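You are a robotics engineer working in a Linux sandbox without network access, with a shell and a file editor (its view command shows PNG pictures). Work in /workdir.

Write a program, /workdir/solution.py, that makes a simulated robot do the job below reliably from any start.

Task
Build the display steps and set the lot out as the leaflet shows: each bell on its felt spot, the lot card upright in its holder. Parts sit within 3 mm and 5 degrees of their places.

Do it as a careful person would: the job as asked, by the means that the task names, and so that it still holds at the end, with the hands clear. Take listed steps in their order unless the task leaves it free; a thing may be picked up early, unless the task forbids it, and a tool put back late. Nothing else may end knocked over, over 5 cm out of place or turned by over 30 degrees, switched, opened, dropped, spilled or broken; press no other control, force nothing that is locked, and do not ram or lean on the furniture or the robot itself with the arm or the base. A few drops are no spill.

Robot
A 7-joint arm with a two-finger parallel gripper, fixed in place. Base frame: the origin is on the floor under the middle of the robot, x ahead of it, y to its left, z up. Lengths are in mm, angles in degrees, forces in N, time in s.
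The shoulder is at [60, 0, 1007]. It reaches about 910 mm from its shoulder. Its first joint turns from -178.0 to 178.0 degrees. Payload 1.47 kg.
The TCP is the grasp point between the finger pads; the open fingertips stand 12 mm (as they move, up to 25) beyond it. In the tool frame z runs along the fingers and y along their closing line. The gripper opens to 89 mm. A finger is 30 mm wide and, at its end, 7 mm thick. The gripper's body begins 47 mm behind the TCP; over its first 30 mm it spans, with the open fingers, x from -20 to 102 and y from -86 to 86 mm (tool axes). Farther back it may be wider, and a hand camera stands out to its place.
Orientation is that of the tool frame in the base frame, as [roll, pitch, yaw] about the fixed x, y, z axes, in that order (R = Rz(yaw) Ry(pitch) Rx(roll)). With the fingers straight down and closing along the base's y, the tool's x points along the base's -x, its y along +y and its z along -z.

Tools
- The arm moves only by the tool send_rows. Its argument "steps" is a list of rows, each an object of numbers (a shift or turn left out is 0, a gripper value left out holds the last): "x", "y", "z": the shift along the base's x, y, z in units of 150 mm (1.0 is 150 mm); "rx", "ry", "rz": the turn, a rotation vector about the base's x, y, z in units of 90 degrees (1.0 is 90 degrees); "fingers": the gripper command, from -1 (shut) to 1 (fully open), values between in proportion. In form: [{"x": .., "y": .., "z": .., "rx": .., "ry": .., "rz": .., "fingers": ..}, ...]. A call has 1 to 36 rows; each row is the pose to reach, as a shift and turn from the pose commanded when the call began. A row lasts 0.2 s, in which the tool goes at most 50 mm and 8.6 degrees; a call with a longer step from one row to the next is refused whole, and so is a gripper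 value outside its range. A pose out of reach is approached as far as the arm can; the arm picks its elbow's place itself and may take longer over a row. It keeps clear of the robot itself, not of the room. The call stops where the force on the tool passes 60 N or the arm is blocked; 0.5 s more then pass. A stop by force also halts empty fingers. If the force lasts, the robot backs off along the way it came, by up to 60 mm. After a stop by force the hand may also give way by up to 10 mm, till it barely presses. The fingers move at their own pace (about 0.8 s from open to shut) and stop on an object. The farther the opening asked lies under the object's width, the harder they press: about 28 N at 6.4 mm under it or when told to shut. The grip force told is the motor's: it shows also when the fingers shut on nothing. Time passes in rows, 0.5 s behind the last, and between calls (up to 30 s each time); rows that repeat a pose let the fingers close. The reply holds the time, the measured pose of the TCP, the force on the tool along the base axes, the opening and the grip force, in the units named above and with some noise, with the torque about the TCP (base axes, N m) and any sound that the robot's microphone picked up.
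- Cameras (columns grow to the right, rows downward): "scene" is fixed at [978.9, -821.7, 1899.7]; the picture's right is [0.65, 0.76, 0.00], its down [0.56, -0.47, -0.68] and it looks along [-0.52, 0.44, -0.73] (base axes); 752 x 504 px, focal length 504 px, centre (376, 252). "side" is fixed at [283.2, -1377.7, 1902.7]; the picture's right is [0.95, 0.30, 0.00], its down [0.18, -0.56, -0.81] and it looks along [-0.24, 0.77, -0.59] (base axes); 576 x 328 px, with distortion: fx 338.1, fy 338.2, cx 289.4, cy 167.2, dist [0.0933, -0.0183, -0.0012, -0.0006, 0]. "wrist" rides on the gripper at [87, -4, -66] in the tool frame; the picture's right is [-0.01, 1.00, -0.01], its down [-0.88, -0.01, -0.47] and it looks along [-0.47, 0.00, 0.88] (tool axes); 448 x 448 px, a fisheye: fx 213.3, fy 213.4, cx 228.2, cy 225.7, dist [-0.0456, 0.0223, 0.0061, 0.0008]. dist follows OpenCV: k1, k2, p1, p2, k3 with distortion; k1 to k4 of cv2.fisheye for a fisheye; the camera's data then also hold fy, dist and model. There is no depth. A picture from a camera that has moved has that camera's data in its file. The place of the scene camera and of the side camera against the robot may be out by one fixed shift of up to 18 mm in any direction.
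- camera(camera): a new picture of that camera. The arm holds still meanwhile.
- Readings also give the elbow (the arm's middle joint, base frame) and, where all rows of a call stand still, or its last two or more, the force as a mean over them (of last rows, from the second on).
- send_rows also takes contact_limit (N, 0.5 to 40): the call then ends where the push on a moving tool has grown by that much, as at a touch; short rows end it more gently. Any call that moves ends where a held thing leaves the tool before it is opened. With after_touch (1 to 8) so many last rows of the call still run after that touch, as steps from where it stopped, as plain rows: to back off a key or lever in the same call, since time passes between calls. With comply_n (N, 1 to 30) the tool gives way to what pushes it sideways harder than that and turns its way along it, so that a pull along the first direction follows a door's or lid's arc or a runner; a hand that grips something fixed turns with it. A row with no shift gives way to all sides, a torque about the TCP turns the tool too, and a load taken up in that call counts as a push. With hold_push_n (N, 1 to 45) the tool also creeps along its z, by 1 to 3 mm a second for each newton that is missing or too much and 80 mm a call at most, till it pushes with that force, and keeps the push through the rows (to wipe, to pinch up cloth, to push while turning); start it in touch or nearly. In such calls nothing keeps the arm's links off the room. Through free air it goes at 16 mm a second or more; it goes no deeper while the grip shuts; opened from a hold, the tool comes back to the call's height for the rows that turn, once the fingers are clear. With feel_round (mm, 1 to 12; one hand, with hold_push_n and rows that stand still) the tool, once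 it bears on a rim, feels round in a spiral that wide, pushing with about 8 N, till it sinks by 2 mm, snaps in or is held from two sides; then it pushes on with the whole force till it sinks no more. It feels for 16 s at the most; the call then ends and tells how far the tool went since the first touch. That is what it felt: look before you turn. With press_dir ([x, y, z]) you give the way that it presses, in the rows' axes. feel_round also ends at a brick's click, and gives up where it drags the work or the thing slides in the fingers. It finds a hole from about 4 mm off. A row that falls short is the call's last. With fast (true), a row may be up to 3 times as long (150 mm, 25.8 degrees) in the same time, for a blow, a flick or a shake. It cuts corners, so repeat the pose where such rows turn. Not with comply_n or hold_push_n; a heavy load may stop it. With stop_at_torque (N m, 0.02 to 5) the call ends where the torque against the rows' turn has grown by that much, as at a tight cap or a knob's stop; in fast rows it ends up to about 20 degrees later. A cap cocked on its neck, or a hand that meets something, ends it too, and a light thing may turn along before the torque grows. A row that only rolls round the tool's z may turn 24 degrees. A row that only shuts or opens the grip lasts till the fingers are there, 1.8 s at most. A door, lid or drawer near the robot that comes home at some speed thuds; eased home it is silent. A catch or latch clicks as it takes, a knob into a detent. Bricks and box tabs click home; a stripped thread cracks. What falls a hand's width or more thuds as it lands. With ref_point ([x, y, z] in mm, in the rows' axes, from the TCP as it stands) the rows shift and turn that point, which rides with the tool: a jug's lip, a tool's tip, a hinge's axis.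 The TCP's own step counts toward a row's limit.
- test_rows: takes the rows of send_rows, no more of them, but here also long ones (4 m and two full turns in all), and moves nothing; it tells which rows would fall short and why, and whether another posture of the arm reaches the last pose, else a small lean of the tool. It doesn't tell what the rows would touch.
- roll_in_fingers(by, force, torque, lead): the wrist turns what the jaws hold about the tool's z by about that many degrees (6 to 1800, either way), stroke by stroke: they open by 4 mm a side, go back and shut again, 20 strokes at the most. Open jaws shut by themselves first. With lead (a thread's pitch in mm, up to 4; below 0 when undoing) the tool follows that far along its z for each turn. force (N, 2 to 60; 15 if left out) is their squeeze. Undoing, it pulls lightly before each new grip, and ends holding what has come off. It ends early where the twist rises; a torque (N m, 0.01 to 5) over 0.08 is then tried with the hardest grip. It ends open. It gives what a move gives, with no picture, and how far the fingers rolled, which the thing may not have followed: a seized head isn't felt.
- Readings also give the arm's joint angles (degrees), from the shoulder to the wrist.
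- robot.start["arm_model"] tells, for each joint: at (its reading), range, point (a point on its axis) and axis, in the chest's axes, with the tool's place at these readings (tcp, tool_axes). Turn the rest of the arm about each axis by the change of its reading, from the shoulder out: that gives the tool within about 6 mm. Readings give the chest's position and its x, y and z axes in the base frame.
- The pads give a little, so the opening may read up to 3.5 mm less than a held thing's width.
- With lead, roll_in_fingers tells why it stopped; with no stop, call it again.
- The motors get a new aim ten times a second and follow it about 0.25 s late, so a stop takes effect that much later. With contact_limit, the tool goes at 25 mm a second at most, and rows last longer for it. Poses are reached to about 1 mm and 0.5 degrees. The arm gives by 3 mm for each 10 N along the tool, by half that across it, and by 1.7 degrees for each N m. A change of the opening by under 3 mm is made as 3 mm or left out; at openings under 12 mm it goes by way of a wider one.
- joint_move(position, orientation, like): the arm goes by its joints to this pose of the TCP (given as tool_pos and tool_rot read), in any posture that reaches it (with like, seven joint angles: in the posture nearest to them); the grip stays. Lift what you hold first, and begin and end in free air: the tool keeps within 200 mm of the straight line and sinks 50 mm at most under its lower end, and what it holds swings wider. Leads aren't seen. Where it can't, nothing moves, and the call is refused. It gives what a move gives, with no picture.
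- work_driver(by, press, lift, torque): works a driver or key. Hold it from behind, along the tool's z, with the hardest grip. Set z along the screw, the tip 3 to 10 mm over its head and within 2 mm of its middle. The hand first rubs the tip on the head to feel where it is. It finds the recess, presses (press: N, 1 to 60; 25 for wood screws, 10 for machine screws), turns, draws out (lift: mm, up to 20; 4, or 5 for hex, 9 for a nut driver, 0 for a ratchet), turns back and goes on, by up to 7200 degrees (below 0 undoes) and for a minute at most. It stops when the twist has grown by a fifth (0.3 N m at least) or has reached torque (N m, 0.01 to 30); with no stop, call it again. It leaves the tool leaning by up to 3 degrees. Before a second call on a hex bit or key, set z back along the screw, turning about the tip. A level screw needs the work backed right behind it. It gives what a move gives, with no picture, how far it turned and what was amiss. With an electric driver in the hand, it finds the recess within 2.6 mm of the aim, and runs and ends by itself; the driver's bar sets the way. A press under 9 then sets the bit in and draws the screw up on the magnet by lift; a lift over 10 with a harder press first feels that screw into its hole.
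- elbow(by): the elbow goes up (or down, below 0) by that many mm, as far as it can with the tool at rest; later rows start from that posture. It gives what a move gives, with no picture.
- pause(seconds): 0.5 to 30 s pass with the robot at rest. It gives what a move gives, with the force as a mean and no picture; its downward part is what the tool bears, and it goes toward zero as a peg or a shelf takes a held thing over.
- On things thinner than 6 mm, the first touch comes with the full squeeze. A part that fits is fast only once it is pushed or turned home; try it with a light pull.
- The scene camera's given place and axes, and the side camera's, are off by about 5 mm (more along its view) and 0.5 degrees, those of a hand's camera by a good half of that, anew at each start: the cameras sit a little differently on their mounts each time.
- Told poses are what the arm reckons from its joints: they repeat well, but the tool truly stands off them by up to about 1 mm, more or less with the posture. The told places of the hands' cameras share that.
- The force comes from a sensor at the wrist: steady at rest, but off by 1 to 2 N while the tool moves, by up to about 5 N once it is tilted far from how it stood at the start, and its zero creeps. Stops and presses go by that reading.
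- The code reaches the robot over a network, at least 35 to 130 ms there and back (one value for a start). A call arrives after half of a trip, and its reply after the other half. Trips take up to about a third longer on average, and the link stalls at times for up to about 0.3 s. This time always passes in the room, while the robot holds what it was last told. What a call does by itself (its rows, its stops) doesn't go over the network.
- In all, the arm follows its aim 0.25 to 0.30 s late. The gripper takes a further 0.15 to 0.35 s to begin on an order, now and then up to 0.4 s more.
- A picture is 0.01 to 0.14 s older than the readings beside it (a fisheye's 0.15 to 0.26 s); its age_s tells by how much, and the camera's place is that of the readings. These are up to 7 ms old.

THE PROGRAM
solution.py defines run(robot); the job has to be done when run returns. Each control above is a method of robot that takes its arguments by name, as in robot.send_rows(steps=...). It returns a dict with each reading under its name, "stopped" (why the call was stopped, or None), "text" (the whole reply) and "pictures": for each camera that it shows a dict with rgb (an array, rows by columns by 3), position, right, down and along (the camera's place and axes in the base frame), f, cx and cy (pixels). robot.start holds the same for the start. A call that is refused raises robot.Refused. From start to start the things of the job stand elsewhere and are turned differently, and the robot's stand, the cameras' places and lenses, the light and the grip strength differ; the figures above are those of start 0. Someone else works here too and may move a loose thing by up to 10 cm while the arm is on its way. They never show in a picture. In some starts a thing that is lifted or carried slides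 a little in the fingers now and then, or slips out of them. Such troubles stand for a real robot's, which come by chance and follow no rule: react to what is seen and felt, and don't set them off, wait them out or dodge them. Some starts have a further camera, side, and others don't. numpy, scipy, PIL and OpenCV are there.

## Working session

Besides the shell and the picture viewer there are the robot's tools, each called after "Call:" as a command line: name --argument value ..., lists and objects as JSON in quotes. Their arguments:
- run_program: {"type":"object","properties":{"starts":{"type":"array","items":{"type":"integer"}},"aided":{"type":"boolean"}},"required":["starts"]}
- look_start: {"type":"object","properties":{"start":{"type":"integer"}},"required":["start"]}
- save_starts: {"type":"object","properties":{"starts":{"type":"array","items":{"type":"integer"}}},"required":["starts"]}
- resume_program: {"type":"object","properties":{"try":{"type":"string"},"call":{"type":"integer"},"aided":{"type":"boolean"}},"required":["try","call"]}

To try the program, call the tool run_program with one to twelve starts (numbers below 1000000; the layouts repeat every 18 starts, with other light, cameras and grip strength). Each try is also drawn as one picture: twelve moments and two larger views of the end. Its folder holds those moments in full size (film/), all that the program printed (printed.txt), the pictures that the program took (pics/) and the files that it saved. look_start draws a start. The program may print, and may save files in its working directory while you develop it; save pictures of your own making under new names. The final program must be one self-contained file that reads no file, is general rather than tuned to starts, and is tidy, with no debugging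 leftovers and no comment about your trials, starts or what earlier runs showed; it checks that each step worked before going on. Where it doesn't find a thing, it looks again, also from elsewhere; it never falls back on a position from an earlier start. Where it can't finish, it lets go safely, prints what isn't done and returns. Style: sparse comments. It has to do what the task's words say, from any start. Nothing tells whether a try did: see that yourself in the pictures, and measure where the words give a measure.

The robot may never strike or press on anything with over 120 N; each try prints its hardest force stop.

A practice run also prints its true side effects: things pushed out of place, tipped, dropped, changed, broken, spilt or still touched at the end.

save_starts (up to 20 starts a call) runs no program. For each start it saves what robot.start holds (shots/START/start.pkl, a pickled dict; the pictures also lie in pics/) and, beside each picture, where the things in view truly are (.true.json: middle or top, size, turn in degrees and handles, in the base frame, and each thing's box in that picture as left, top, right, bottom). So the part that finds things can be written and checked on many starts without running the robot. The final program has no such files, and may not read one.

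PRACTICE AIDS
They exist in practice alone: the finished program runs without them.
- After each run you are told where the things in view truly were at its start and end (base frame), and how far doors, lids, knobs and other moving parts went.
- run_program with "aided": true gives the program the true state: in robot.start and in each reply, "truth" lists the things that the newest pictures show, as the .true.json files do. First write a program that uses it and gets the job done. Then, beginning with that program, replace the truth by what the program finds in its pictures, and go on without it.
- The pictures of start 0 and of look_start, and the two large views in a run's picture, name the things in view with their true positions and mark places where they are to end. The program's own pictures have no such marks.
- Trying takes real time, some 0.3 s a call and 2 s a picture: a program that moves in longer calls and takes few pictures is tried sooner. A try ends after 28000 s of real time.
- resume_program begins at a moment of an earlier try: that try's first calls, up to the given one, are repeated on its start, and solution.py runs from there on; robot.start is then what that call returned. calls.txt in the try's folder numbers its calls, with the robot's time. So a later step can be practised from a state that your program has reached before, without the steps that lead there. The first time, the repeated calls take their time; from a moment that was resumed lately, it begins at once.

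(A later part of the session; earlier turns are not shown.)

```bash
cd /workdir && cat src/10_base.py src/20_arm.py src/30_models.py
```

```text
"""Builds the display steps and sets out the bells and the lot card as the leaflet shows."""
import itertools

import cv2
import numpy as np
from scipy import ndimage
from scipy.optimize import linear_sum_assignment
from scipy.spatial.transform import Rotation

X, Y, Z = np.eye(3)


class Trouble(Exception):
    """A step did not work out."""


class Missing(Trouble):
    """A part is nowhere to be seen."""


class Refusal(Trouble):
    """The robot would not make a move."""


# ---------------------------------------------------------------- geometry

def unit(v):
    return v / (np.linalg.norm(v, axis=-1, keepdims=True) + 1e-12)


def wrap(angle):
    return (angle + 180) % 360 - 180


def azimuth(v):
    return float(np.degrees(np.arctan2(v[1], v[0])))


def heading(angle):
    return np.array([np.cos(np.radians(angle)), np.sin(np.radians(angle)), 0])


def turn(vector):
    return Rotation.from_rotvec(vector, degrees=True).as_matrix()


def turn_of(matrix):
    return Rotation.from_matrix(matrix).as_rotvec(degrees=True)


def angle_between(a, b):
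    return float(np.degrees(np.arccos(np.clip(unit(a) @ unit(b), -1, 1))))


def best(scored):
    """The (score, value) pair with the highest score."""
    return max(scored, key=lambda pair: pair[0])


def downward(camera_side, lean=0):
    """Fingers down with the camera toward an azimuth; lean swings the fingertips that way."""
    return turn(Z * camera_side) @ np.diag([1.0, -1, -1]) @ turn(Y * lean)


class Pose:
    def __init__(self, p=(0, 0, 0), R=None):
        self.p = np.array(p, float)
        self.R = np.eye(3) if R is None else np.array(R, float)

    def __matmul__(self, other):
        return Pose(self(other.p), self.R @ other.R)

    def __call__(self, points):
        return np.asarray(points, float) @ self.R.T + self.p

    def __add__(self, shift):
        return Pose(self.p + shift, self.R)

    def turned(self, vector, pivot):
        """The pose turned about a point that is given in its own frame."""
        R = turn(vector) @ self.R
        return Pose(self(pivot) - R @ pivot, R)

    @property
    def inv(self):
        return Pose(-self.p @ self.R, self.R.T)

    @property
    def yaw(self):
        return azimuth(self.R[:, 0])

    @property
    def tilt(self):
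        return angle_between(self.R[:, 2], Z)


# ---------------------------------------------------------------- arm

OPEN = 89.0


def fingertip(width):
    """How far the fingertips stand beyond the TCP at an opening; they swing on 55 mm links."""
    return np.sqrt(55 ** 2 - (width / 2 - 9) ** 2) - 30.3


class Kinematics:
    def __init__(self, start):
        model = start["arm_model"]
        chest = np.array(start["chest position"])
        self.zero = np.array(model["at"])
        self.limits = np.array(model["range"])
        self.points = np.array(model["point"]) + chest
        self.axes = unit(np.array(model["axis"]))
        self.tool = Pose(model["tcp"] + chest, turn(turn_of(np.array(model["tool_axes"]).T)))
        self.shoulder = self.points[0]

    def forward(self, joints):
        link, points, axes = Pose(), [], []
        for point, axis, R in zip(self.points, self.axes, turn(self.axes * (joints - self.zero)[:, None])):
            points.append(link(point))
            axes.append(link.R @ axis)
            link = link @ Pose(point - R @ point, R)
        return link @ self.tool, np.array(points), np.array(axes)

    def bearing(self, point):
        return azimuth(point - self.shoulder)

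    def solve(self, pose, joints):
        """Joint angles for a pose near the given ones, with the wrist above the tool, or None."""
        ease = np.array([1, 1, 0.3, 1, 0.3, 1, 1])
        for _ in range(16):
            tool, points, axes = self.forward(joints)
            error = np.r_[(pose.p - tool.p) / 300, np.radians(turn_of(pose.R @ tool.R.T))]
            if np.abs(error).max() < 1e-3:
                inside = np.all(np.abs(joints - self.limits.mean(1)) < np.ptp(self.limits, axis=1) / 2 - 10)
                return joints if inside and 36 < joints[3] < 160 and points[5, 2] > tool.p[2] + 40 else None
            jacobian = np.vstack([np.cross(axes, tool.p - points).T / 300, axes.T]) * ease
            step = ease * (jacobian.T @ np.linalg.solve(jacobian @ jacobian.T + 1e-4 * np.eye(6), error))
            joints = joints + np.degrees(step) * min(1, 0.4 / np.abs(step).max())
        return None

    def posture(self, *poses):
        """Elbow-up joint angles for the first pose that lead on through the others, or None."""
        bearing = self.bearing(poses[0].p)
        roll = wrap(bearing - azimuth(poses[0].R[:, 1]) - 90)
        for swing in (0, 40, -40):
            path = [np.array([bearing - swing / 2, 25, swing, 100, 0, 55, roll])]
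            while len(path) <= len(poses) and path[-1] is not None:
                path.append(self.solve(poses[len(path) - 1], path[-1]))
            if path[-1] is not None:
                return path[1]
        return None

    def within_reach(self, pose):
        """The pose, shifted toward the middle of the arm's range as far as need be."""
        middle = self.shoulder + heading(self.bearing(pose.p)) * 480
        way = unit((middle - pose.p) * [1, 1, 0])
        for shift in range(0, 400, 12):
            if self.posture(pose + way * shift) is not None:
                return pose + way * shift
        raise Trouble("a pose is out of reach")


class Arm:
    def __init__(self, robot):
        self.robot = robot
        self.kin = Kinematics(robot.start)
        self.read(robot.start)
        self.aim = self.pose

    def read(self, reply):
        self.reply = reply
        self.pose = Pose(reply["tool_pos"], Rotation.from_euler("xyz", reply["tool_rot"], degrees=True).as_matrix())
        self.width, self.twist = reply["grip_width"], reply["wrist_torque"][2]
        self.load = -reply.get("mean force", reply["contact_force"])[2]

    def call(self, control, **arguments):
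        try:
            self.read(getattr(self.robot, control)(**arguments))
        except self.robot.Refused as refusal:
            raise Refusal(f"a move was refused ({refusal})") from refusal
        if self.reply["stopped"]:
            self.aim = self.pose
            if "left the tool" in self.reply["stopped"]:
                raise Trouble("the part slipped out of the fingers")
            if "contact_limit" not in arguments:
                raise Trouble("the arm was stopped on its way")

    @property
    def lag(self):
        """How far the tool stands aside of its aim."""
        return (self.pose.p - self.aim.p) * [1, 1, 0]

    def send(self, poses, **options):
        """Runs through poses, one a row. False if a touch or the arm's reach ended it early."""
        for first in range(0, len(poses), 36):
            batch = poses[first:first + 36]
            rows = [np.r_[(p.p - self.aim.p) / 150, turn_of(p.R @ self.aim.R.T) / 90] for p in batch]
            steps = [dict(zip(("x", "y", "z", "rx", "ry", "rz"), row.tolist())) for row in rows]
            self.call("send_rows", steps=steps, **options)
            if self.reply["stopped"] or "out of reach" in self.reply["text"]:
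                self.aim = self.pose
                return False
            self.aim = batch[-1]
        return True

    def move(self, *goals, step=30.0, **options):
        """Goes in straight lines, by step mm a row."""
        poses, last = [], self.aim
        for goal in goals:
            shift, spin = goal.p - last.p, turn_of(goal.R @ last.R.T)
            count = int(max(np.linalg.norm(shift) / step, np.linalg.norm(spin) / 7) + 0.999)
            poses += [Pose(last.p + shift * k, turn(spin * k) @ last.R) for k in np.arange(1, count + 1) / count]
            last = goal
        return self.send(poses, **options)

    def swing(self, goal, *then):
        """Goes by the joints through free air, into a posture that also serves the poses to come."""
        joints = self.kin.posture(goal, *then)
        if joints is None:
            raise Trouble("a pose is out of reach")
        angles = Rotation.from_matrix(goal.R).as_euler("xyz", degrees=True)
        try:
            self.call("joint_move", position=goal.p.tolist(), orientation=angles.tolist(), like=joints.tolist())
        except Refusal:
            if not self.move(goal):
                raise
        self.aim = goal

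    def grip(self, width):
        self.call("send_rows", steps=[{"fingers": float(np.clip(2 * width / OPEN - 1, -1, 1))}])

    def rest(self):
        self.call("pause", seconds=0.5)


# ---------------------------------------------------------------- the kit
# Proportions of the parts in mm; their common scale is measured from the board.
# Board: origin on its top, card holder toward -y. Other parts: origin under their middle.

BOARD = dict(half_x=112, half_y=108, thick=16, mortise_y=(-36, 74), mortise=(6.3, 15.3),
             holder_y=-91.2, holder=(46, 9, 10), slot=(36, 1.7))
SPAN = 84  # from the middle to a cheek
TENON = 12
CHEEK_X = 6  # half of its thickness
CHEEK_Y = 22  # the cheek's middle on the board
RISERS = (-84, -28, 28)
STEPS = (40, 74, 108)
DOWELS = (-56, 0, 56)
DOWEL = (2.7, 10)  # radius, height
NOTCH = (68.5, 75.5, 83)  # for the brace: from y, to y, floor
BRACE = (100, 3, 48.5)
SLOT = 6.8
TREAD = (100, 26, 9)
HOLE = 3.9
FELT = (52, 21.7, 0.4)  # spacing, radius, thickness
CARD = (35, 1, 50)
COUNTS = dict(cheek=2, tread=3)
TUMBLES = dict(  # turns from which a fallen part is looked for
    cheek=[Y * roll for roll in (-90, -42, -12, 12, 42, 90)], brace=[X * 15, X * 70, X * 90, X * 110],
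    tread=[X * 0, X * 25, Y * 18])
BELLS = dict(  # outlines as (height, radius)
    knob=((0, 16.6), (3, 15.4), (10, 13.7), (18, 12.1), (24, 10.3), (27, 4.2), (31, 5.5), (34, 6.5), (40, 6.5), (43.5, 3.5)),
    enamel=((0, 16.9), (3.7, 16.8), (16, 14.3), (22.7, 13.2), (30, 5.3), (31, 5), (54.6, 5.9), (59, 5.6), (63.5, 2.9)),
    tall=((0, 19.4), (2, 18.6), (6, 17), (14, 14.4), (24, 12.9), (30, 11.3), (34, 7.6), (36, 4.6), (42, 4.5), (55.5, 6.3),
          (67, 6.4), (75, 5.1), (80.4, 5.1), (83.7, 4.1)))
# Leaflet: origin at the middle of its plan, x to the right, y up the sheet.
SHEET = (-310, 110, -45, 252)
PLAN = 0.319  # the plan's scale


def box_edges(lo, hi, bottom=False):
    """Edges as (end, end, one face, other face); a face is its normal times its width."""
    lo, hi = np.array(lo, float), np.array(hi, float)
    size, edges = hi - lo, []
    for axis in range(3):
        i, j = (axis + 1) % 3, (axis + 2) % 3
        for si, sj in itertools.product((-1, 1), repeat=2):
            a = lo.copy()
            a[i], a[j] = (lo, hi)[si > 0][i], (lo, hi)[sj > 0][j]
            b = a.copy()
            b[axis] = hi[axis]
            if bottom or b[2] > lo[2]:
                edges.append((a, b, np.eye(3)[i] * si * size[j], np.eye(3)[j] * sj * size[i]))
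    return edges


def outline(corners):
    corners = np.array(corners, float)
    return [(a, b, Z * 99, Z * 99) for a, b in zip(corners, np.roll(corners, -1, 0))]


def rectangle(x, y, z, half_x, half_y):
    return outline([(x + i * half_x, y + j * half_y, z) for i, j in ((-1, -1), (1, -1), (1, 1), (-1, 1))])


def circle(x, y, z, radius, count):
    radius /= np.cos(np.pi / count)
    return outline([(x, y, z) + radius * heading(360 * k / count) for k in range(count)])


def plate_edges(profile, along, across, half):
    """Edges of an upright plate with an anticlockwise (along, z) profile."""
    points = [along * a + Z * z for a, z in profile]
    sides = [b - a for a, b in zip(points, points[1:] + points[:1])]
    faces = [along * (d @ Z) - Z * (d @ along) for d in sides]
    edges = []
    for k, (a, d) in enumerate(zip(points, sides)):
        edges.append((a - across * half, a + across * half, faces[k - 1], faces[k]))
        for side in (across, -across):
            edges.append((a + side * half, a + d + side * half, side * 40, unit(faces[k]) * 2 * half))
    return edges


class Shape:
    """Points along a part's edges, boxes that fill it, and the feet of its dowels."""

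    def __init__(self, edges, boxes, scale, spacing=3.0, dowels=()):
        rows = []
        for a, b, first, second in edges:
            length = np.linalg.norm(b - a)
            count = max(int(length / spacing), 1 if first @ second > 0 else 8)
            for k in (np.arange(count) + 0.5) / count - 0.5:
                rows.append(((a + b) / 2 + unit(b - a) * k * (length - 1.2), unit(b - a), first, second))
        self.points, self.tangents, *self.faces = np.array(rows).transpose(1, 0, 2)
        self.points = self.points * scale
        self.boxes = np.array(boxes, float) * scale
        self.dowels, self.scale = np.array(dowels) * scale, scale

    def seen_from(self, eye, focal):
        """Points and tangents of the edges that face the eye and do not merge with a neighbour."""
        sight = eye - self.points
        widths = np.array([(face * sight).sum(1) for face in self.faces]) * focal / (sight ** 2).sum(1)
        keep = (widths.max(0) > 0) & ((widths.min(0) <= 0) | (widths.min(0) > 3))
        points, tangents = [self.points[keep]], [self.tangents[keep]]
        radius, height = np.array(DOWEL) * self.scale
        for foot in self.dowels:
            if np.linalg.norm(eye - foot) < focal * radius / 2.5:
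                side = azimuth(eye - foot)
                for angle, level in [(a, k) for a in (-90, 90) for k in (0.2, 0.4, 0.6, 0.8)]:
                    points.append([foot + heading(side + angle) * radius + Z * height * level])
                    tangents.append([Z])
                for angle in range(-60, 61, 20):
                    out = heading(side + angle) * radius
                    points.append([foot + out, foot - out + Z * height])
                    tangents.append([heading(side + angle + 90)] * 2)
        return np.vstack(points), np.vstack(tangents)

    def level_edges(self):
        keep = (np.abs(self.tangents[:, 2]) < 0.1) & (np.maximum(self.faces[0][:, 2], self.faces[1][:, 2]) > 0)
        return self.points[keep], self.tangents[keep]

    def hides(self, eye, points):
        return blocked(eye, points, self.boxes + [[0.3], [-0.3]])


class Bell:
    """A body of revolution; its edges are its outline as seen from the eye."""

    def __init__(self, kind, scale):
        self.kind = kind
        self.heights, self.radii = np.array(BELLS[kind], float).T * scale
        self.shoulder = self.heights[self.radii > 8 * scale].max()
        sizes = (0.8 * self.radii[0], 8), (0.6 * self.radii[0], self.shoulder), (5, self.heights[-1])
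        self.boxes = np.array([((-r, -r, 0), (r, r, z)) for r, z in sizes])
        self.points = np.array([heading(a) * r + Z * z for z, r in zip(self.heights, self.radii) for a in range(0, 360, 30)])
        lying = Pose(R=turn(Y * dict(knob=104, enamel=101, tall=100)[kind]))
        self.lying = lying + (-self.heights[-1] / 3, 0, -lying(self.points)[:, 2].min())

    def seen_from(self, eye, focal):
        z, r = np.r_[0, self.heights, self.heights[-1]], np.r_[0, self.radii, 0]
        dz, dr = np.diff(z), np.diff(r)
        outward = np.array([heading(a) for a in np.arange(0, 360, 7.5)])
        facing = dz[:, None] * (outward @ eye - r[:-1, None]) > (dr * (eye[2] - z[:-1]))[:, None]
        convex = dr[:-1] * dz[1:] > dz[:-1] * dr[1:]
        ring, spoke = np.nonzero((facing[:-1] != facing[1:]) & convex[:, None])
        keep = (self.radii[ring] > 9) | (spoke % 2 == 0)
        ring, spoke = ring[keep], spoke[keep]
        points = [outward[spoke] * self.radii[ring, None] + Z * self.heights[ring, None]]
        tangents = [np.cross(Z, outward[spoke])]
        height = np.arange(1.1, z[-1], 2.5)
        part = np.searchsorted(z, height) - 1
        radius, flare = np.interp(height, z, r), dr[part] / dz[part]
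        cosine = (radius + flare * (eye[2] - height)) / (np.hypot(*eye[:2]) + 1e-9)
        height, radius, flare, cosine = (a[np.abs(cosine) < 1, None] for a in (height, radius, flare, cosine))
        for side in (-90, 90):
            out = cosine * heading(azimuth(eye)) + np.sqrt(1 - cosine ** 2) * heading(azimuth(eye) + side)
            points.append(out * radius + Z * height)
            tangents.append(unit(np.cross(out - Z * flare, eye - points[-1])))
        return np.vstack(points), np.vstack(tangents)

    def level_edges(self):
        top = self.heights[-1]
        rings = [(z, np.interp(z, self.heights, self.radii)) for z in (1, 12, 20, *np.arange(top - 4, 0.6 * top, -8))]
        marks = [(heading(a) * r + Z * z, heading(a + 90)) for z, r in rings for a in range(0, 360, 6 if z < 5 else 15)]
        return np.array(marks).transpose(1, 0, 2)

    def hides(self, eye, points):
        probes = points[:, None] + unit(eye - points)[:, None] * np.arange(4, 90, 4.0)[:, None]
        radius = np.interp(probes[..., 2], self.heights, self.radii, left=0, right=0)
        return (np.hypot(probes[..., 0], probes[..., 1]) < radius - 0.3).any(1)


def blocked(eye, points, boxes):
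    """Which sight lines from the eye to the points cross one of the boxes."""
    cuts = (boxes[None] - eye) / (points - eye + 1e-9)[:, None, None]
    enter, leave = cuts.min(2).max(2), cuts.max(2).min(2)
    return ((enter < leave) & (enter < 1) & (leave > 0)).any(1)


def board_shape(scale):
    b = BOARD
    hx, hy, hz = b["holder"]
    boxes = [((-b["half_x"], -b["half_y"], -b["thick"]), (b["half_x"], b["half_y"], 0)),
             ((-hx, b["holder_y"] - hy, 0), (hx, b["holder_y"] + hy, hz))]
    edges = box_edges(*boxes[0]) + box_edges(*boxes[1]) + rectangle(0, b["holder_y"], hz, *b["slot"])
    for x, y in itertools.product((-SPAN, SPAN), b["mortise_y"]):
        edges += rectangle(x, y, 0, *b["mortise"]) * 2
    return Shape(edges, boxes, scale)


def cheek_shape(scale):
    (y0, y1, y2), (z0, z1, z2), (n0, n1, floor) = RISERS, STEPS, NOTCH
    tenons = [(y - CHEEK_Y + dy, z) for y in BOARD["mortise_y"] for dy, z in ((-15, TENON), (-15, 0), (15, 0), (15, TENON))]
    profile = [(y0, TENON), *tenons, (-y0, TENON), (-y0, z2), (n1, z2), (n1, floor), (n0, floor), (n0, z2),
               (y2, z2), (y2, z1), (y1, z1), (y1, z0), (y0, z0)]
    blocks = [(y0, -y0, TENON, z0), (y1, -y0, TENON, z1), (y2, -y0, TENON, floor), (y2, n0, z1, z2), (n1, -y0, z1, z2)]
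    boxes = [((-CHEEK_X, a, c), (CHEEK_X, b, d)) for a, b, c, d in blocks]
    boxes += [((-2, y - 2, z), (2, y + 2, z + DOWEL[1])) for y, z in zip(DOWELS, STEPS)]
    return Shape(plate_edges(profile, Y, X, CHEEK_X), boxes, scale, dowels=[(0, y, z) for y, z in zip(DOWELS, STEPS)])


def brace_shape(scale):
    x, y, z = BRACE
    inner, outer = SPAN - SLOT, SPAN + SLOT
    right = [(inner, 0), (inner, z / 2), (outer, z / 2), (outer, 0), (x, 0), (x, z)]
    profile = right + [(-a, b) for a, b in right[::-1]]
    boxes = [((a, -y, c), (b, y, z)) for a, b, c in ((-inner, inner, 0), (-x, x, z / 2), (-x, -outer, 0), (outer, x, 0))]
    return Shape(plate_edges(profile, X, Y, y), boxes, scale, spacing=5.0)


def tread_shape(scale):
    x, y, z = TREAD
    box = ((-x, -y, 0), (x, y, z))
    edges = box_edges(*box)
    for k in (-1, 0, 1):
        edges += circle(k * FELT[0], 0, z + FELT[2], FELT[1], 40)
    for k in (-1, 1):
        edges += circle(k * SPAN, 0, z, HOLE, 12)
    return Shape(edges, [box], scale)


def card_shape(scale):
    x, y, z = CARD
    box = ((-x, -y, 0), (x, y, z))
    return Shape(box_edges(*box), [box], scale)


def leaflet_shape(plan_only=False):
    x0, x1, y0, y1 = SHEET
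    edges = rectangle(0, 0, 0, BOARD["half_x"] * PLAN, BOARD["half_y"] * PLAN) * 3
    if not plan_only:
        edges += rectangle((x0 + x1) / 2, (y0 + y1) / 2, 0, (x1 - x0) / 2, (y1 - y0) / 2)
    return Shape(edges, [((x0, y0, -3), (x1, y1, 0))], 1.0, spacing=4.0)


def shape_of(kind, scale):
    if kind in BELLS:
        return Bell(kind, scale)
    return dict(board=board_shape, cheek=cheek_shape, brace=brace_shape, tread=tread_shape, card=card_shape)[kind](scale)


class Thing:
    """A thing in the room; its riders are the parts set on it."""

    def __init__(self, name, shape, pose, support=0.0):
        self.name, self.shape, self.pose, self.support = name, shape, pose, support
        self.kind = name.split()[-1]
        self.riders = []
        self.askew = False  # after a fall it may rest on anything

    @property
    def points(self):
        return self.pose(self.shape.points)

    @property
    def foot(self):
        return min(self.pose.p[2], self.points[:, 2].min())

    @property
    def fallen(self):
        return self.pose.tilt > 45

    @property
    def seen(self):
        return self.support > (0.22 if self.name.startswith("nickel") else 0.48)

    def move_to(self, pose):
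        for rider in self.riders:
            rider.pose = pose @ self.pose.inv @ rider.pose
        self.pose = pose
```

```bash
cd /workdir && cat src/60_grasps.py src/70_eyes.py
```

```text
# ---------------------------------------------------------------- grasps

HOLDS = dict(  # y and z of the fingertips, side of the camera, width between the pads
    cheek=((38, 73, -90, 12), (38, 73, 90, 12), (56, 82, 0, 56), (56, 82, 180, 56)),
    brace=((0, 26, 0, 6),), tread=((0, -5, 0, 52),), card=((0, 29, 0, 2), (0, 34, 0, 2), (0, 39, 0, 2)),
    knob=((0, 28.5, 0, 13.5),), enamel=((0, 38, 0, 11.5),), tall=((0, 52, 0, 13.5),))
LEANS = (0, 10, -10, 15, -15, 20, -20, 25, -25, 30, 35, 40)
FINGER = ((7, 0), (12, 17), (18, 39), (32, 48), (46, 58))  # thickness from a distance behind the tip on
STAND_UP = ((0, 85), (-8, 85), (8, 85), (0, 75), (-8, 75), (-8, 68))  # leans to take a fallen bell and to set it down
SIDEWAYS = (85, 75, 65, 55, 50)  # leans to stand a fallen cheek up
FLATWAYS = (  # leans and holds to carry it flat, by a tenon or by its top step
    ((90, -90, 70, -70), [(y, -20.5, side, 30) for y in (52, -58) for side in (0, 180)]),
    ((105, 120, 135), HOLDS["cheek"][2:]),
    ((130, -130), [(y, -15.5, side, 30) for y in (52, -58) for side in (0, 180)]))
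PARKING = (26, 20, 0)  # where on the board it is left to be taken anew
EDGEWAYS = ((0, -6, 0, BRACE[2]), (0, -6, 180, BRACE[2]))  # holds for a brace that lies flat
EASEL = [  # its poses against the top step of the cheeks, from where it can be taken by its faces
    Pose((11.4, CHEEK_Y + RISERS[2], STEPS[2] - TENON), turn(X * -tilt)) @ Pose((0, -BRACE[1], -18.5 / np.sin(np.radians(tilt))))
    for tilt in (30, 37, 44)]
BODY = (((-38, 0, -200), (40, 60, -47)), ((0, 0, -110), (110, 30, -52)), ((-55, 0, -300), (55, 60, -150)))
SLACK = dict(tread=7, card=14)  # of the open fingers
DEPTHS = dict(cheek=TENON, brace=BRACE[2], tread=11, card=BOARD["holder"][2])  # of the joints
JOINTS = dict(  # how high a part may be felt to stand when it is in, and its play along the pads
    cheek=(4.5, 0.7), brace=(9, 1.1), tread=(4, 1.3))
SLIDE = dict(  # how freely a held part is refitted along the pads, downward and about the closing line; its longest slide
    cheek=(0.3, 2, 2, 32), brace=(1, 2, 0.15, 7), tread=(1, 2, 2, 11), card=(0, 0, 0, 0))


def turns_of(kind):
    """The turns about its upright axis that leave a part looking the same."""
    return range(0, 360, 15) if kind in BELLS else (0,) if kind == "cheek" else (0, 180)


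def alike(kind, pose):
    return [pose @ Pose(R=turn(Z * angle)) for angle in turns_of(kind)]


class Grasp:
    """The tool's pose in a part's frame."""

    def __init__(self, kind, hold, lean, scale):
        y, z, side, width = hold
        self.width, self.lean = width * scale, lean
        self.opening = self.width + SLACK.get(kind, 16)
        self.squeeze = self.width - 10 if width > 20 else 0
        self.feel = 18 if kind == "tread" or hold in EDGEWAYS else 0  # this last stretch is found by touch
        self.pad = Z * (fingertip(self.width) - 12)
        R = downward(side, lean)
        self.pose = Pose((0, y * scale, z * scale + (15 if abs(lean) > 60 else 12)) - R @ self.pad, R)
        if hold in EDGEWAYS:
            self.pose = Pose(Z * self.width / 2, turn(X * 90)) @ self.pose
        if kind == "cheek" and abs(lean) > 45:  # the fingertips end at its far face
            self.pose += X * np.sign(R[0, 2]) * (CHEEK_X - np.abs(R[0]) @ (15, 0, 12))

    def frame(self, tool):
        """An upright frame between the pads, y along the closing line."""
        return Pose(tool(self.pad), turn(Z * (azimuth(tool.R[:, 1]) - 90)))


def upward(tool):
    """The steepest way up between the pads."""
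    return unit(Z - tool.R[:, 1] * tool.R[2, 1])


def clearance(tool, opening, things):
    """The least distance between the hand and the things; the board counts as a floor under the hand's body."""
    board, *others = things
    half, tip = opening / 2, fingertip(opening)
    hand = [((-15, 0, -47), (15, half + reach, tip - end)) for reach, end in FINGER]
    hand = np.array(hand + list(BODY))
    holder = board.points[board.points[:, 2] > board.pose.p[2] + 3]
    points = tool.inv(np.vstack([holder] + [thing.points for thing in others]))[:, None]
    points[..., 1] = np.abs(points[..., 1])
    corners = [corner for (x0, _, z0), (x1, y, z1) in BODY for corner in itertools.product((x0, x1), (-y, y), (z0, z1))]
    height = tool(corners)[:, 2].min() - holder[:, 2].max()
    return min(height, np.linalg.norm(points - np.clip(points, hand[:, 0], hand[:, 1]), axis=2).min())


# ---------------------------------------------------------------- the table

class Scene:
    """What the hand camera has found out about the table."""

    def __init__(self, robot, arm):
        self.robot, self.arm, self.kin = robot, arm, arm.kin
        self.mount = Pose()
        self.camera = arm.pose.inv(robot.start["pictures"]["wrist"]["position"])
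        self.board = self.scale = self.plan = self.white = None
        self.things, self.last_seen, self.trays = [], {}, {}

    def loose(self, name=None):
        return [t for t in self.things if t.kind in HOLDS and t not in self.board.riders and name in (None, t.name)]

    def lacks(self, name):
        return sum(t.name == name for t in self.things) < COUNTS.get(name, 1)

    def forget(self, thing):
        self.things.remove(thing)
        self.last_seen[thing.name] = thing.pose.p

    def over_board(self, thing):
        return np.abs(self.board.pose.inv(thing.pose.p)[:2]).max() < BOARD["half_y"] * self.scale

    def levels(self, kind):
        """The heights that a part may stand on, the usual one first and the board's last."""
        usual = (-1.8, -9.6) if kind == "tread" else (-9.6,)
        return self.board.pose.p[2] + np.array([*usual, -BOARD["thick"], 0]) * self.scale

    # -------- moving and looking

    def travel(self, goal, *then, load=None):
        """Goes to a pose, or to a place above it, over the top of all that is near the way."""
        arm, kin = self.arm, self.kin
        ends = [(kin.bearing(p), np.linalg.norm((p - kin.shoulder)[:2])) for p in (arm.aim.p, goal.p)]
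        way = np.array([kin.shoulder + heading(bearing) * radius for bearing, radius in np.linspace(*ends, 12)])
        hang = -min((arm.pose.inv(load.points) @ end.R[2]).min() for end in (arm.aim, goal)) if load else 0
        margin, width = (90, 330) if min(arm.aim.tilt, goal.tilt) < 120 else (35, 150)
        height = -np.inf
        for points in (t.points for t in self.things if t is not load and t.kind != "leaflet"):
            if np.linalg.norm((points[:, None] - way)[..., :2], axis=2).min() < width:
                height = max(height, points[:, 2].max() + margin + max(hang, 30))
        if arm.aim.p[2] < height - 5:
            arm.move(kin.within_reach(arm.aim + Z * (height - arm.aim.p[2])))
        arm.swing(kin.within_reach(goal + Z * max(0, height - goal.p[2])), goal, *then)

    def look(self):
        self.arm.rest()
        picture = self.robot.camera(camera="wrist")["pictures"]["wrist"]
        return View(picture, self.arm.pose, self.arm.width, self.mount)

    def look_from(self, eye, side, lean):
        R = downward(side, lean)
        goal = self.kin.within_reach(Pose(eye - R @ self.camera, R))
        while self.things and clearance(goal, OPEN, self.things) < 30:
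            goal = self.kin.within_reach(goal + Z * 15)
        self.travel(goal)
        self.arm.move(goal)
        return self.look()

    def overview(self, bearings=(0, 30, 60)):
        return [self.look_from(self.kin.shoulder + heading(b) * 500 + Z * 190, b, 25) for b in bearings]

    def look_around(self, centre, height, radius=70, phase=0):
        bearing = self.kin.bearing(centre)
        middle = np.r_[centre[:2], self.board.pose.p[2] + height] - heading(bearing) * 25
        return [self.look_from(middle + heading(bearing + phase + a) * radius, bearing, 22) for a in (-110, 0, 110)]

    # -------- the first look

    def survey(self):
        self.arm.grip(OPEN)
        for bearings in ((0, 30, 60), (50, 25, -10), (0, -30, -60), (60, 90, 120)):
            views = self.overview(bearings)
            if self.measure_board(views):
                break
        else:
            raise Trouble("the board was not found")
        self.read_leaflet(views)
        area = Map(views, self.board.pose.p, 600, 2.5)
        for kind in ("cheek", "tread", "tall"):
            self.spot(kind, area)
        for tray, kinds in (("bells", BELLS), ("treads", ["tread"])):
            places = [t.pose.p for t in self.things if t.kind in kinds]
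            if places:
                self.trays[tray] = np.median(places, 0)
        if "bells" in self.trays:
            views = self.look_around(self.trays["bells"], 260)
            self.things = [t for t in self.things if t.kind not in BELLS]
            self.spot("tall", Map(views, self.trays["bells"], 240, 1.5))

    def measure_board(self, views):
        """Finds the board, and calibrates the camera and the kit's scale on it."""
        self.mount.p, self.mount.R = np.zeros(3), np.eye(3)
        self.board, self.scale = find_board(views)
        if self.board.support < 0.5:
            return False
        centre = self.board.pose.p
        bearing = self.kin.bearing(centre)
        close = [self.look_from(centre + heading(bearing + side) * out + Z * height, bearing + side, lean)
                 for side, lean, out, height in ((-120, 0, 80, 200), (-80, 35, -30, 200), (0, -15, 110, 170),
                                                 (0, 20, 0, 200), (80, 35, -30, 200), (120, 0, 80, 200))]
        self.scale = calibrate(self.board, self.scale, views + close, (8, 6, 4, 3, 2, 2, 2))
        return min(support(self.board, [view]) for view in close) > 0.55

    def read_leaflet(self, views):
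        centre = self.board.pose.p
        for back, height in ((170, 230), (140, 200), (200, 260)):
            leaflet = find_leaflet(views, centre, centre[2] - BOARD["thick"] * self.scale)
            front = azimuth(leaflet.pose.R[:, 2])
            self.things = [self.board, leaflet]
            views = views + [self.look_from(leaflet.pose.p + heading(front) * back + Z * height, front + 180, 35)]
            fit(leaflet, views, LEVEL, (), (4, 3, 2))
            plan = Thing("plan", leaflet_shape(plan_only=True), leaflet.pose)
            if fit(plan, views[-1:], (2, 2, 2, 0, 0, 0), (), (3, 2, 2)) > 0.7:
                self.plan, self.white, misfit = read_plan(views[-1], plan)
                if misfit < 0.35:
                    return
        raise Trouble("the leaflet could not be read")

    # -------- keeping track

    def in_sight(self, thing, views):
        """Whether at least two of the views show most of a thing's upper part."""
        points, others = thing.points, [t for t in self.things if t is not thing]
        points = points[points[:, 2] >= points[:, 2].mean()]
        return sum((v.shows(points) & ~covered(v.pose.p, points, others)).mean() > 0.55 for v in views) >= 2

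    def has_room(self, thing):
        middle = thing.points.mean(0)
        return np.linalg.norm((middle - self.kin.shoulder)[:2]) < 880 and all(
            np.linalg.norm(t.points.mean(0) - middle) > 20 and np.linalg.norm(t.points - middle, axis=1).min() > 10
            for t in self.things)

    def spot(self, kind, area):
        """Adds the parts of a kind (for a bell, all bells) that are missing and show in an area."""
        levels = self.levels(kind)
        if kind in BELLS:
            names = [name for row in self.plan for name in row if self.lacks(name)]
            floors = [(area, levels[0])] + [(Map(area.views, t.pose.p, 130, 1.5), t.points[:, 2].max())
                                            for t in self.board.riders if t.kind == "tread"]
            found = [bell for kind, floor in itertools.product(sorted({name.split()[1] for name in names}), floors)
                     for bell in bell_candidates(Bell(kind, self.scale), *floor, self.things, bool(self.last_seen))]
            found = name_bells(names, filter(self.has_room, found), area.views, self.things, self.white)
        else:
            yaws = np.arange(0, 360 / len(turns_of(kind)), dict(brace=1.5, tread=2).get(kind, 3))
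            shape = shape_of(kind, self.scale)
            found = list(find(kind, shape, area, levels[0], yaws, 25 if kind == "card" else 8, self.things))
            if kind in TUMBLES and kind in self.last_seen:
                found += find_tumbled(kind, shape, Map(area.views, self.last_seen[kind], 260, 2.5), levels, self.things)
        needed = 0.4 if kind in BELLS else 0.62 if kind == "card" and kind in self.last_seen else 0.56
        for thing in sorted(found, key=lambda t: -t.support):
            if self.lacks(thing.name) and self.has_room(thing) and self.in_sight(thing, area.views):
                if not (thing.fallen or thing.askew) and thing.foot < levels.max():
                    settle(thing, levels[-1:] if self.over_board(thing) else levels[:-1], area.views, self.things)
                if thing.support > needed:
                    self.things.append(thing)

    def search(self, name):
        """Looks for a part where it or its tray was last seen, then all over the table."""
        kind = name.split()[-1]
        tray = self.trays.get("bells" if kind in (*BELLS, "cheek") else "treads", self.board.pose.p)
        centre = self.last_seen.get(name, tray)
        self.arm.grip(OPEN)
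        for centre, height, phase in ((centre, 260, 0), (None, 0, 0), (tray, 290, 60), (centre, 220, 180)):
            gone = []
            if centre is None:
                area = Map(self.overview(), self.board.pose.p, 600, 2.5)
            else:
                area = Map(self.look_around(centre, height, phase=phase), centre, 260, 1.5)
                gone = [t for t in self.loose() if self.in_sight(t, area.views)
                        and support(t, area.views, self.things) < (0.2 if t.kind in BELLS else 0.4)]
            for thing in gone:
                self.forget(thing)
            for wanted in [name] + [t.name for t in gone]:
                if self.lacks(wanted):
                    self.spot(wanted.split()[-1], area)
            if not self.lacks(name):
                return
        if not self.loose(name):
            raise Missing(f"the {name} was not found")

    def confirm(self, thing, views):
        """Refits a thing near its known place. False if the newest view does not show it there."""
        before, tried = thing.pose, []
        freedom = LOOSE if thing.askew else (30, 30, 0.1, 0, 0, 20)
        for reaches in ((3, 2, 2), (8, 6, 4, 3, 2, 2)):
            thing.move_to(before)
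            tried.append((fit(thing, views, freedom, self.things, reaches), thing.pose))
        thing.move_to(best(tried)[1])
        thing.support = support(thing, views[-1:], self.things)
        if not thing.seen:
            thing.move_to(before)
        return thing.seen

    def lean_of(self, card, seat, views):
        """Fits the card as it may lean in its slot."""
        pivot, tried = seat + Z * 5, []
        for lean in (-6, -3, 0, 3, 6):
            card.pose = pivot @ Pose(R=turn(X * lean)) @ pivot.inv @ seat
            tried.append((fit(card, views, (1, 0.2, 0, 5, 0, 0.2), self.things, (3, 2, 2), pivot), card.pose))
        card.support, card.pose = best(tried)
        return card.pose.tilt

    def follow_board(self, view):
        """Refits the board with all that is on it; finds it anew if it has been moved."""
        if self.confirm(self.board, [view]):
            return
        before, tried = self.board.pose, []
        area = Map([view], before.p, 280, 2)
        for pose in area.candidates(self.board.shape, before.p[2], before.yaw + np.arange(-60, 61, 2), 8):
            self.board.move_to(pose)
            if self.confirm(self.board, [view]):
                tried.append((self.board.support, self.board.pose))
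        self.board.move_to(best(tried)[1] if tried else before)
        if not tried:
            raise Trouble("the board is not where it was")
```

```bash
cd /workdir && cat src/80_job.py src/90_run.py
```

```text
# ---------------------------------------------------------------- the job

class Step:
    def __init__(self, name, seat):
        self.name, self.seat = name, seat
        self.part = None  # set once it is done


class Job:
    def __init__(self, robot):
        self.arm = Arm(robot)
        self.kin = self.arm.kin
        self.scene = Scene(robot, self.arm)
        self.steps = []
        self.part = self.grasp = self.origin = None  # what the hand holds, how, and where it came from
        self.taken = self.held = None  # its pose in the tool frame, at first and now
        self.parking = None

    def list_steps(self):
        """Each part with its pose on the board, in the leaflet's order."""
        rows = [(y + CHEEK_Y, z - TENON) for y, z in zip(DOWELS, STEPS)]
        steps = [("cheek", (x, CHEEK_Y, -TENON)) for x in (-SPAN, SPAN)]
        steps += [("brace", (0, CHEEK_Y + np.mean(NOTCH[:2]), rows[2][1] - BRACE[2]))]
        steps += [("tread", (0, y, z)) for y, z in rows]
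        for (y, z), names in list(zip(rows, self.scene.plan))[::-1]:
            steps += [(name, (k * FELT[0], y, z + TREAD[2] + FELT[2])) for k, name in zip((-1, 0, 1), names)]
        steps += [("card", (0, BOARD["holder_y"], 0))]
        return [Step(name, Pose(np.array(place) * self.scene.scale)) for name, place in steps]

    # -------- choosing a grasp

    def above(self, tool, rise):
        return self.kin.within_reach(tool + upward(tool) * rise)

    def best_pose(self, part, poses, grasp):
        """The pose of the part at which the hand has most room and reach, or None."""
        others = [t for t in self.scene.things if t is not part]
        options = []
        for pose in poses:
            tool = pose @ grasp.pose
            room = clearance(tool + upward(tool) * grasp.feel, grasp.opening, others)
            twist = abs(wrap(azimuth(tool.R[:, 0]) - self.kin.bearing(tool.p)))
            if room > 2:
                options.append((min(room, 20) - twist / 40, pose, tool))
        for _, pose, tool in sorted(options, key=lambda option: -option[0]):
            raised = tool + (Z * 100 - heading(self.kin.bearing(tool.p)) * 24)
            if self.kin.posture(raised, tool + Z * 40, tool) is not None:
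                return pose
        return None

    def ways(self, part, seat):
        """Ways to move a part, the simplest first: leans to take it and to set it down, holds, and poses to end in."""
        kind, board, scale = part.kind, self.scene.board.pose, self.scene.scale
        if kind in BELLS and part.fallen:  # it is set down tilted and rights itself
            yield np.add(STAND_UP, (part.pose.tilt, 0)), HOLDS[kind], alike(kind, board @ seat)
        else:
            yield zip(LEANS, LEANS), HOLDS[kind], alike(kind, board @ seat)
        if kind == "brace" and part.fallen:
            yield zip(LEANS[:5], LEANS), EDGEWAYS, [board @ Pose(pose.p * scale, pose.R) for pose in EASEL]
        if kind == "cheek":
            spots = [board @ Pose(np.array(PARKING) * scale, turn(Z * angle)) for angle in range(0, 360, 15)]
            leans = sorted(SIDEWAYS, key=lambda lean: abs(lean - part.pose.tilt))
            yield zip(leans, leans), HOLDS[kind][2:], spots
            if part.fallen:
                flat = Pose(Z * CHEEK_X * scale, turn(Y * np.copysign(90, -part.pose.R[2, 0]))) @ Pose((0, -10, -50))
                for leans, holds in FLATWAYS:
                    yield zip(leans, leans), holds, [spot @ flat for spot in spots]

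    def choose_grasps(self, part, seat):
        """How to take a part, how to set it down, and where to park it if it cannot go straight to its seat."""
        poses = [part.pose] if part.fallen and part.kind in BELLS else alike(part.kind, part.pose)
        for detour, (pairs, holds, ends) in enumerate(self.ways(part, seat)):
            for leans, hold in itertools.product(pairs, holds):
                first, last = (Grasp(part.kind, hold, lean, self.scene.scale) for lean in leans)
                start = self.best_pose(part, poses, first)
                end = start and self.best_pose(part, ends, last)
                if end:
                    part.pose = start
                    return first, last, end if detour else None
        return None

    # -------- picking up

    def pick(self, step):
        scene = self.scene
        if scene.lacks(step.name):
            scene.search(step.name)
        for part in sorted(scene.loose(step.name), key=lambda t: (
                not (t.askew or scene.over_board(t)), -round(t.pose.tilt), np.linalg.norm(t.pose.p - self.kin.shoulder))):
            choice = self.choose_grasps(part, step.seat)
            if choice:
                break
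        try:
            if not choice:
                raise Trouble(f"there is no way to grip the {part.name}")
            grasp, self.grasp, self.parking = choice
            tare = self.take(part, grasp)
        except Trouble:
            scene.forget(part)
            raise
        self.part, self.origin = part, self.parking or part.pose
        self.taken = self.held = self.arm.pose.inv @ part.pose @ Pose(R=turn(Y * (self.grasp.lean - grasp.lean)))
        self.lift(tare + (1.3 if part.kind == "card" else 3))

    def lift(self, limit):
        """Draws the part out of its tray, unless the tray comes along."""
        arm, part, tool = self.arm, self.part, self.arm.aim
        arm.move(tool + Z * 20, step=10)
        if arm.load > limit:
            arm.rest()
        if arm.load > limit:
            arm.move(tool, step=4)
            self.part = None
            self.let_go()
            raise Trouble(f"the {part.name} was stuck in its rack")
        arm.move(tool + Z * 30, tool + Z * 40, self.above(tool, 100), step=20)

    def take(self, part, grasp):
        """Closes the fingers on a part. Tells the load that the empty hand read."""
        scene, arm = self.scene, self.arm
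        scene.travel(self.above(part.pose @ grasp.pose, 110), part.pose @ grasp.pose)
        arm.grip(grasp.opening)
        views = []
        for rise in (110, 45):
            arm.move(self.above(part.pose @ grasp.pose, rise), step=20)
            views.append(scene.look())
            if not scene.confirm(part, views):
                raise Trouble(f"the {part.name} is not where it was")
        tare = arm.load
        self.reach_round(part, grasp)
        idle = arm.twist
        arm.grip(grasp.squeeze)
        arm.rest()
        if abs(arm.width - grasp.width) > min(3, 0.6 * grasp.width):
            arm.grip(grasp.opening)
            raise Trouble(f"the fingers missed the {part.name}")
        for _ in range(6):
            if part.kind == "card" and abs(arm.twist - idle) > 0.05:  # twisted, it would jam in its rack
                arm.move(arm.aim.turned(Z * np.copysign(0.7, arm.twist - idle), grasp.pad))
        frame = grasp.frame(arm.pose)
        if part.kind in BELLS:
            part.pose = part.pose + frame.R @ Y * -frame.inv(part.pose.p)[1]
        else:
            fit(part, [scene.look()], (0.5, 1, 0, 0, 0, 0.5), scene.things, frame=frame)
        return tare

    def reach_round(self, part, grasp):
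        """Feels the open fingers down on both sides of a part."""
        arm, tool = self.arm, part.pose @ grasp.pose + -self.arm.lag
        up, rolled = upward(tool), part.fallen and part.kind in BELLS
        arm.move(tool + up * 40)
        near = 8
        if part.fallen or part.askew:  # it may lie close to a rim
            arm.grip(grasp.width + 7)
            near = 24 if rolled else 14
        if not arm.move(tool + up * near, step=5, contact_limit=6):
            raise Trouble(f"the fingers met something above the {part.name}")
        if part.kind == "tread":  # the gaps beside it only take fingers that are nearly shut
            self.sink(tool + up * 8)
            arm.grip(grasp.width + 1)
        self.sink(tool)
        if rolled:
            self.make_room(part, tool, (5, -5, 10, -10, 16, -16), enough=9)
        elif part.kind == "tread" and not part.askew:
            self.make_room(part, tool, (4, -3.2), enough=2)

    def sink(self, tool):
        """Brings the open fingers down to a pose, or to just above what stops them."""
        if not self.arm.move(tool, step=2, contact_limit=6):
            self.arm.move(Pose(self.arm.pose.p + upward(tool), tool.R))

    def make_room(self, part, tool, shifts, enough):
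        """Nudges the part between the fingers aside till they sink near enough to their pose."""
        arm, start = self.arm, part.pose
        inward = tool.R[:, 1] * np.copysign(1, (self.scene.trays.get("treads", tool.p) - tool.p) @ tool.R[:, 1])
        for shift in np.outer(shifts, inward):
            height = arm.aim.p[2] - tool.p[2]
            if height < enough:
                return
            part.pose = start + shift
            arm.move(tool + (shift + Z * (height + 0.5)), step=2, contact_limit=6)
            self.sink(tool + shift)

    # -------- setting down

    @property
    def holding(self):
        return self.part is not None and self.arm.width > (self.grasp.width + self.grasp.squeeze) / 2

    def sight(self):
        """Measures the held part, which may have slid, in a new view."""
        part, view = self.part, self.scene.look()
        if not self.holding:
            raise Trouble("the part slipped out of the fingers")
        part.pose = view.tool @ self.held
        if part.kind in SLIDE:
            self.refit(part, view)
            self.held = view.tool.inv @ part.pose
        return view

    def refit(self, part, view):
        """Fits the held part from where it was, from short slides and, if none fits well, from long ones."""
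        frame = self.grasp.frame(view.tool)
        along, down, about, farthest = SLIDE[part.kind]
        sag = 2 if part.kind == "cheek" and self.grasp.width > 20 else 0
        tilts = [0 * Y] + [3 * Y, -3 * Y] * (about > 1) + [3 * X, -3 * X] * bool(sag)

        def fitted(pose, doubt, play):
            part.pose = pose
            return fit(part, [view], (play, 0.5, down, sag, about, 0.3), self.scene.things, frame=frame) - doubt, part.pose

        tried = [fitted(part.pose, 0.04, along)]
        for drop in np.arange(0, farthest + 1, 3.5):
            far = drop > 8
            if far and best(tried)[0] > 0.8:
                break
            for shift, tilt in itertools.product((0, 0.13, -0.13, 0.26, -0.26) if far else [0], tilts):
                slid = frame @ Pose((X * shift - Z) * drop, turn(tilt)) @ frame.inv @ view.tool @ self.taken
                tried.append(fitted(slid, 0.04 * (drop > 0 or tilt.any()) + 0.04 * far, along + far))
        part.support, part.pose = best(tried)

    def goal(self, seat):
        return self.scene.board.pose @ seat @ self.held.inv

    def place(self, step):
        scene, arm, part = self.scene, self.arm, self.part
        turned = self.best_pose(part, alike(part.kind, scene.board.pose @ step.seat), self.grasp)
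        if turned is None:
            raise Trouble(f"the place of the {part.name} is out of reach")
        seat = scene.board.pose.inv @ turned
        depth = DEPTHS.get(part.kind, 0) * scene.scale
        part.pose = arm.pose @ self.held
        scene.travel(self.above(self.goal(seat), depth + 60), self.goal(seat), load=part)
        scene.follow_board(self.sight())
        arm.move(self.above(self.goal(seat), arm.aim.p[2] - self.goal(seat).p[2]))
        arm.move(self.above(self.goal(seat), depth + 35), step=15)
        arm.move(self.goal(seat) + Z * (depth + 20), step=5, contact_limit=4)
        before = scene.board.pose
        scene.follow_board(self.sight())
        if np.linalg.norm(scene.board.pose.p - before.p) > 8:
            raise Trouble("the board has been moved")
        if part.kind in JOINTS:
            self.insert(seat, depth)
        elif part.kind == "card":
            self.slot_in(seat, depth)
        elif not -9 < self.lower(self.goal(seat) + -arm.lag) < 15:
            raise Trouble(f"the {part.name} did not come to stand on its felt")
        tool, step.part, self.part = arm.aim, part, None
        part.pose, part.askew = scene.board.pose @ step.seat, False
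        scene.board.riders.append(part)
        self.let_go()
        if self.grasp.lean > 60 or not self.make_good(step, seat, tool):
            self.inspect([step])

    def make_good(self, step, seat, tool):
        """Checks a part from just above it, and corrects a bell or the card. True once it sits well."""
        for _ in range(6):
            views = [self.scene.look()]
            self.scene.confirm(self.scene.board, views)
            if self.sits_well(step, views, close=True):
                return True
            if step.part.kind in JOINTS or not step.part.seen:
                break
            self.set_right(step.part, seat, tool)
            self.let_go()
        return False

    def let_go(self):
        arm = self.arm
        for gap in (5.5, 6.3):  # a card is first given just the room to settle on its edge
            if arm.width < 3.5:
                arm.grip(gap)
                arm.rest()
        arm.grip(self.grasp.opening)
        arm.move(self.above(arm.aim, 25), self.above(arm.aim, 60), step=12)

    def set_right(self, part, seat, tool):
        """Grips a part again: the pads set a leaning card upright, and a bell is shifted onto its felt."""
        arm, error = self.arm, np.zeros(3)
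        if part.kind in BELLS:
            tool = self.scene.board.pose @ seat @ self.grasp.pose
            error = (part.pose.p - self.scene.board.pose(seat.p)) * [1, 1, 0]
        arm.move(tool + (error + Z * 50), tool + (error + Z * 40), step=10)
        tool = tool + -arm.lag
        if not arm.move(tool + error, step=5, contact_limit=6):
            return
        arm.grip(0)
        if part.kind in BELLS:
            arm.move(tool + (error + Z * 4), tool + Z * 6, step=3)
            self.lower(tool)

    def lower(self, aim, step=2.0):
        """Slides over to above an aim and goes down till it touches. Tells how far above the aim that is."""
        arm = self.arm
        arm.move(aim + Z * (arm.pose.p[2] - aim.p[2] - 0.5), step=1)
        arm.move(aim + Z * -11, step=step, contact_limit=4)
        return arm.pose.p[2] - aim.p[2]

    def insert(self, seat, depth):
        """Lowers a part into its joints; where it lands on their rim, slides it about till it sinks."""
        arm, part = self.arm, self.part
        allowance, play = JOINTS[part.kind]
        for i in (0, 0, 1, -1, 2, -2, 3, -3):
            along, across, _ = self.grasp.frame(self.goal(seat)).R.T
            aim = self.goal(seat) + along * i * play
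            if not arm.move(aim + Z * (depth + 18), aim + Z * (depth + 6), step=5, contact_limit=4):
                raise Trouble(f"something is in the way of the {part.name}")
            aim = aim + -arm.lag
            if any(self.lower(aim + across * j * 0.6) < allowance for j in (0, 1, -1, 2, -2, 3, -3)):
                arm.move(arm.aim + Z * -10, step=2, contact_limit=6)
                self.scene.follow_board(self.sight())
                if part.pose.p[2] - self.scene.board.pose(seat.p)[2] < allowance + 2.5:
                    return
            arm.move(arm.aim + Z * (aim.p[2] + depth + 20 - arm.aim.p[2]), step=8)
            self.scene.follow_board(self.sight())
        raise Trouble(f"the {part.name} did not go in")

    def slot_in(self, seat, depth):
        """Feels the card into its slot by one corner, draws that to the slot's end and turns the card level."""
        arm, goal = self.arm, self.goal(seat)
        for side in (1, -1):
            along, across, _ = self.grasp.frame(goal).R.T * side
            corner = goal.inv(self.scene.board.pose(seat.p) + along * CARD[0] * self.scene.scale)
            aim = goal.turned(across * 14, corner) + along * -8
            if self.kin.posture(aim + Z * (depth + 18), aim) is not None:
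                break
        arm.move(aim + (Z * (depth + 18) - across * 3), step=8)
        rim = self.lower(aim + across * -3, step=1.2)
        if not any(self.lower(aim + across * j, step=1.2) < rim - 3.5 for j in np.arange(-1.5, 3.1, 0.5)):
            raise Trouble("the card did not find its slot")
        aim = Pose(arm.pose.p + Z * 1.5, aim.R)
        arm.move(aim)
        arm.move(aim + along * 15, step=0.7, contact_limit=2.5)
        aim = Pose(arm.pose.p - along * 0.7, aim.R)
        arm.move(aim)
        slide = max(rim - depth - 1, 0)
        end = aim.inv(aim(corner) + turn(across * 14) @ Z * (depth - 1.5 - slide))
        arm.send([aim.turned(across * -angle, end) for angle in range(1, 15)], contact_limit=4)
        arm.move(arm.aim + Z * -depth, step=1.2, contact_limit=4)

    # -------- checking

    def sits_well(self, step, views, close):
        """Whether a part is in its place; a close look from just above it allows a stricter test."""
        part, target = step.part, self.scene.board.pose @ step.seat
        if part.kind == "card":
            lean = self.scene.lean_of(part, target, views)
            return part.seen and (lean < 3.5 or not close)
        seen = self.scene.confirm(part, views)
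        error = target.inv @ part.pose
        return seen and np.linalg.norm(error.p[:2]) < (1.5 if close else 2.4) and (part.kind in BELLS or abs(error.yaw) < 3)

    def inspect(self, steps):
        """Looks at the stand from three sides, then closer at what seems amiss, and reopens those steps."""
        for step in self.amiss(steps, 300, 0):
            if self.amiss([step], 220, 180):
                self.scene.board.riders.remove(step.part)
                step.part = None

    def amiss(self, steps, height, phase):
        scene, found = self.scene, []
        self.arm.grip(OPEN)
        views = scene.look_around(scene.board.pose(np.mean([step.seat.p for step in steps], 0)), height, height / 3, phase)
        scene.confirm(scene.board, views)
        for step in steps:
            step.part.pose = scene.board.pose @ step.seat
            views.sort(key=lambda view: len(visible_edges(view, step.part, scene.things)[0]))
            if not self.sits_well(step, views, close=False):
                found.append(step)
        return found

    def recover(self):
        """Gets the hand clear after a mishap, and notes a part that has slipped out."""
        self.arm.rest()
        if self.part and not self.holding:
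            self.part.pose = self.arm.pose @ self.held
            self.scene.forget(self.part)
            self.arm.grip(self.grasp.opening)
            self.part = None
        if self.scene.things and clearance(self.arm.aim, OPEN, [t for t in self.scene.things if t is not self.part]) < 120:
            self.arm.move(self.above(self.arm.aim, 35), self.above(self.arm.aim, 70), step=12)

    def put_back(self):
        arm, part = self.arm, self.part
        tool, part.pose = self.origin @ self.held.inv, arm.pose @ self.held
        self.scene.travel(self.above(tool, 100), tool, load=part)
        arm.move(self.above(tool, 100))
        self.sight()
        tool = self.origin @ self.held.inv
        if arm.move(tool + Z * 40, tool + Z * 8, step=5, contact_limit=6):
            arm.move(tool + Z * -6, step=1.5, contact_limit=4)
        part.pose, self.part = self.origin, None
        if self.parking:
            part.askew = part.kind == "brace"
        self.let_go()

    def carry_out(self, step):
        for attempt in range(10):
            try:
                if self.part and attempt % 2 == 0:  # it may sit badly in the fingers
                    self.put_back()
                if self.part is None:
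                    self.pick(step)
                if self.parking:
                    self.put_back()
                else:
                    self.place(step)
            except Trouble as trouble:
                print(f"Setting the {step.name}: {trouble}.")
                self.recover()
                if isinstance(trouble, Missing):
                    break
            if step.part:
                return
        if self.part:
            self.put_back()

    def run(self):
        self.scene.survey()
        self.steps = self.list_steps()
        for _ in range(3):
            for step in self.steps:
                if step.part is None:
                    self.carry_out(step)
                if step.part is None and step.name in JOINTS:
                    raise Trouble(f"the {step.name} could not be set in its place")
            self.inspect([step for step in self.steps if step.part and step.name not in JOINTS])
            if all(step.part for step in self.steps):
                return
        raise Trouble("not all of the lot could be set out")

    def withdraw(self):
        self.recover()
        if self.part:
            self.put_back()


def run(robot):
    job = Job(robot)
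    try:
        job.run()
        print("The steps are built and the lot is set out.")
    except Trouble as trouble:
        left = [step.name for step in job.steps if step.part is None]
        print(f"Stopped because {trouble}. Not done: {', '.join(left) or 'all of it'}.")
    try:
        job.withdraw()
    except Trouble as trouble:
        print(f"The hand could not be taken clear: {trouble}.")
```

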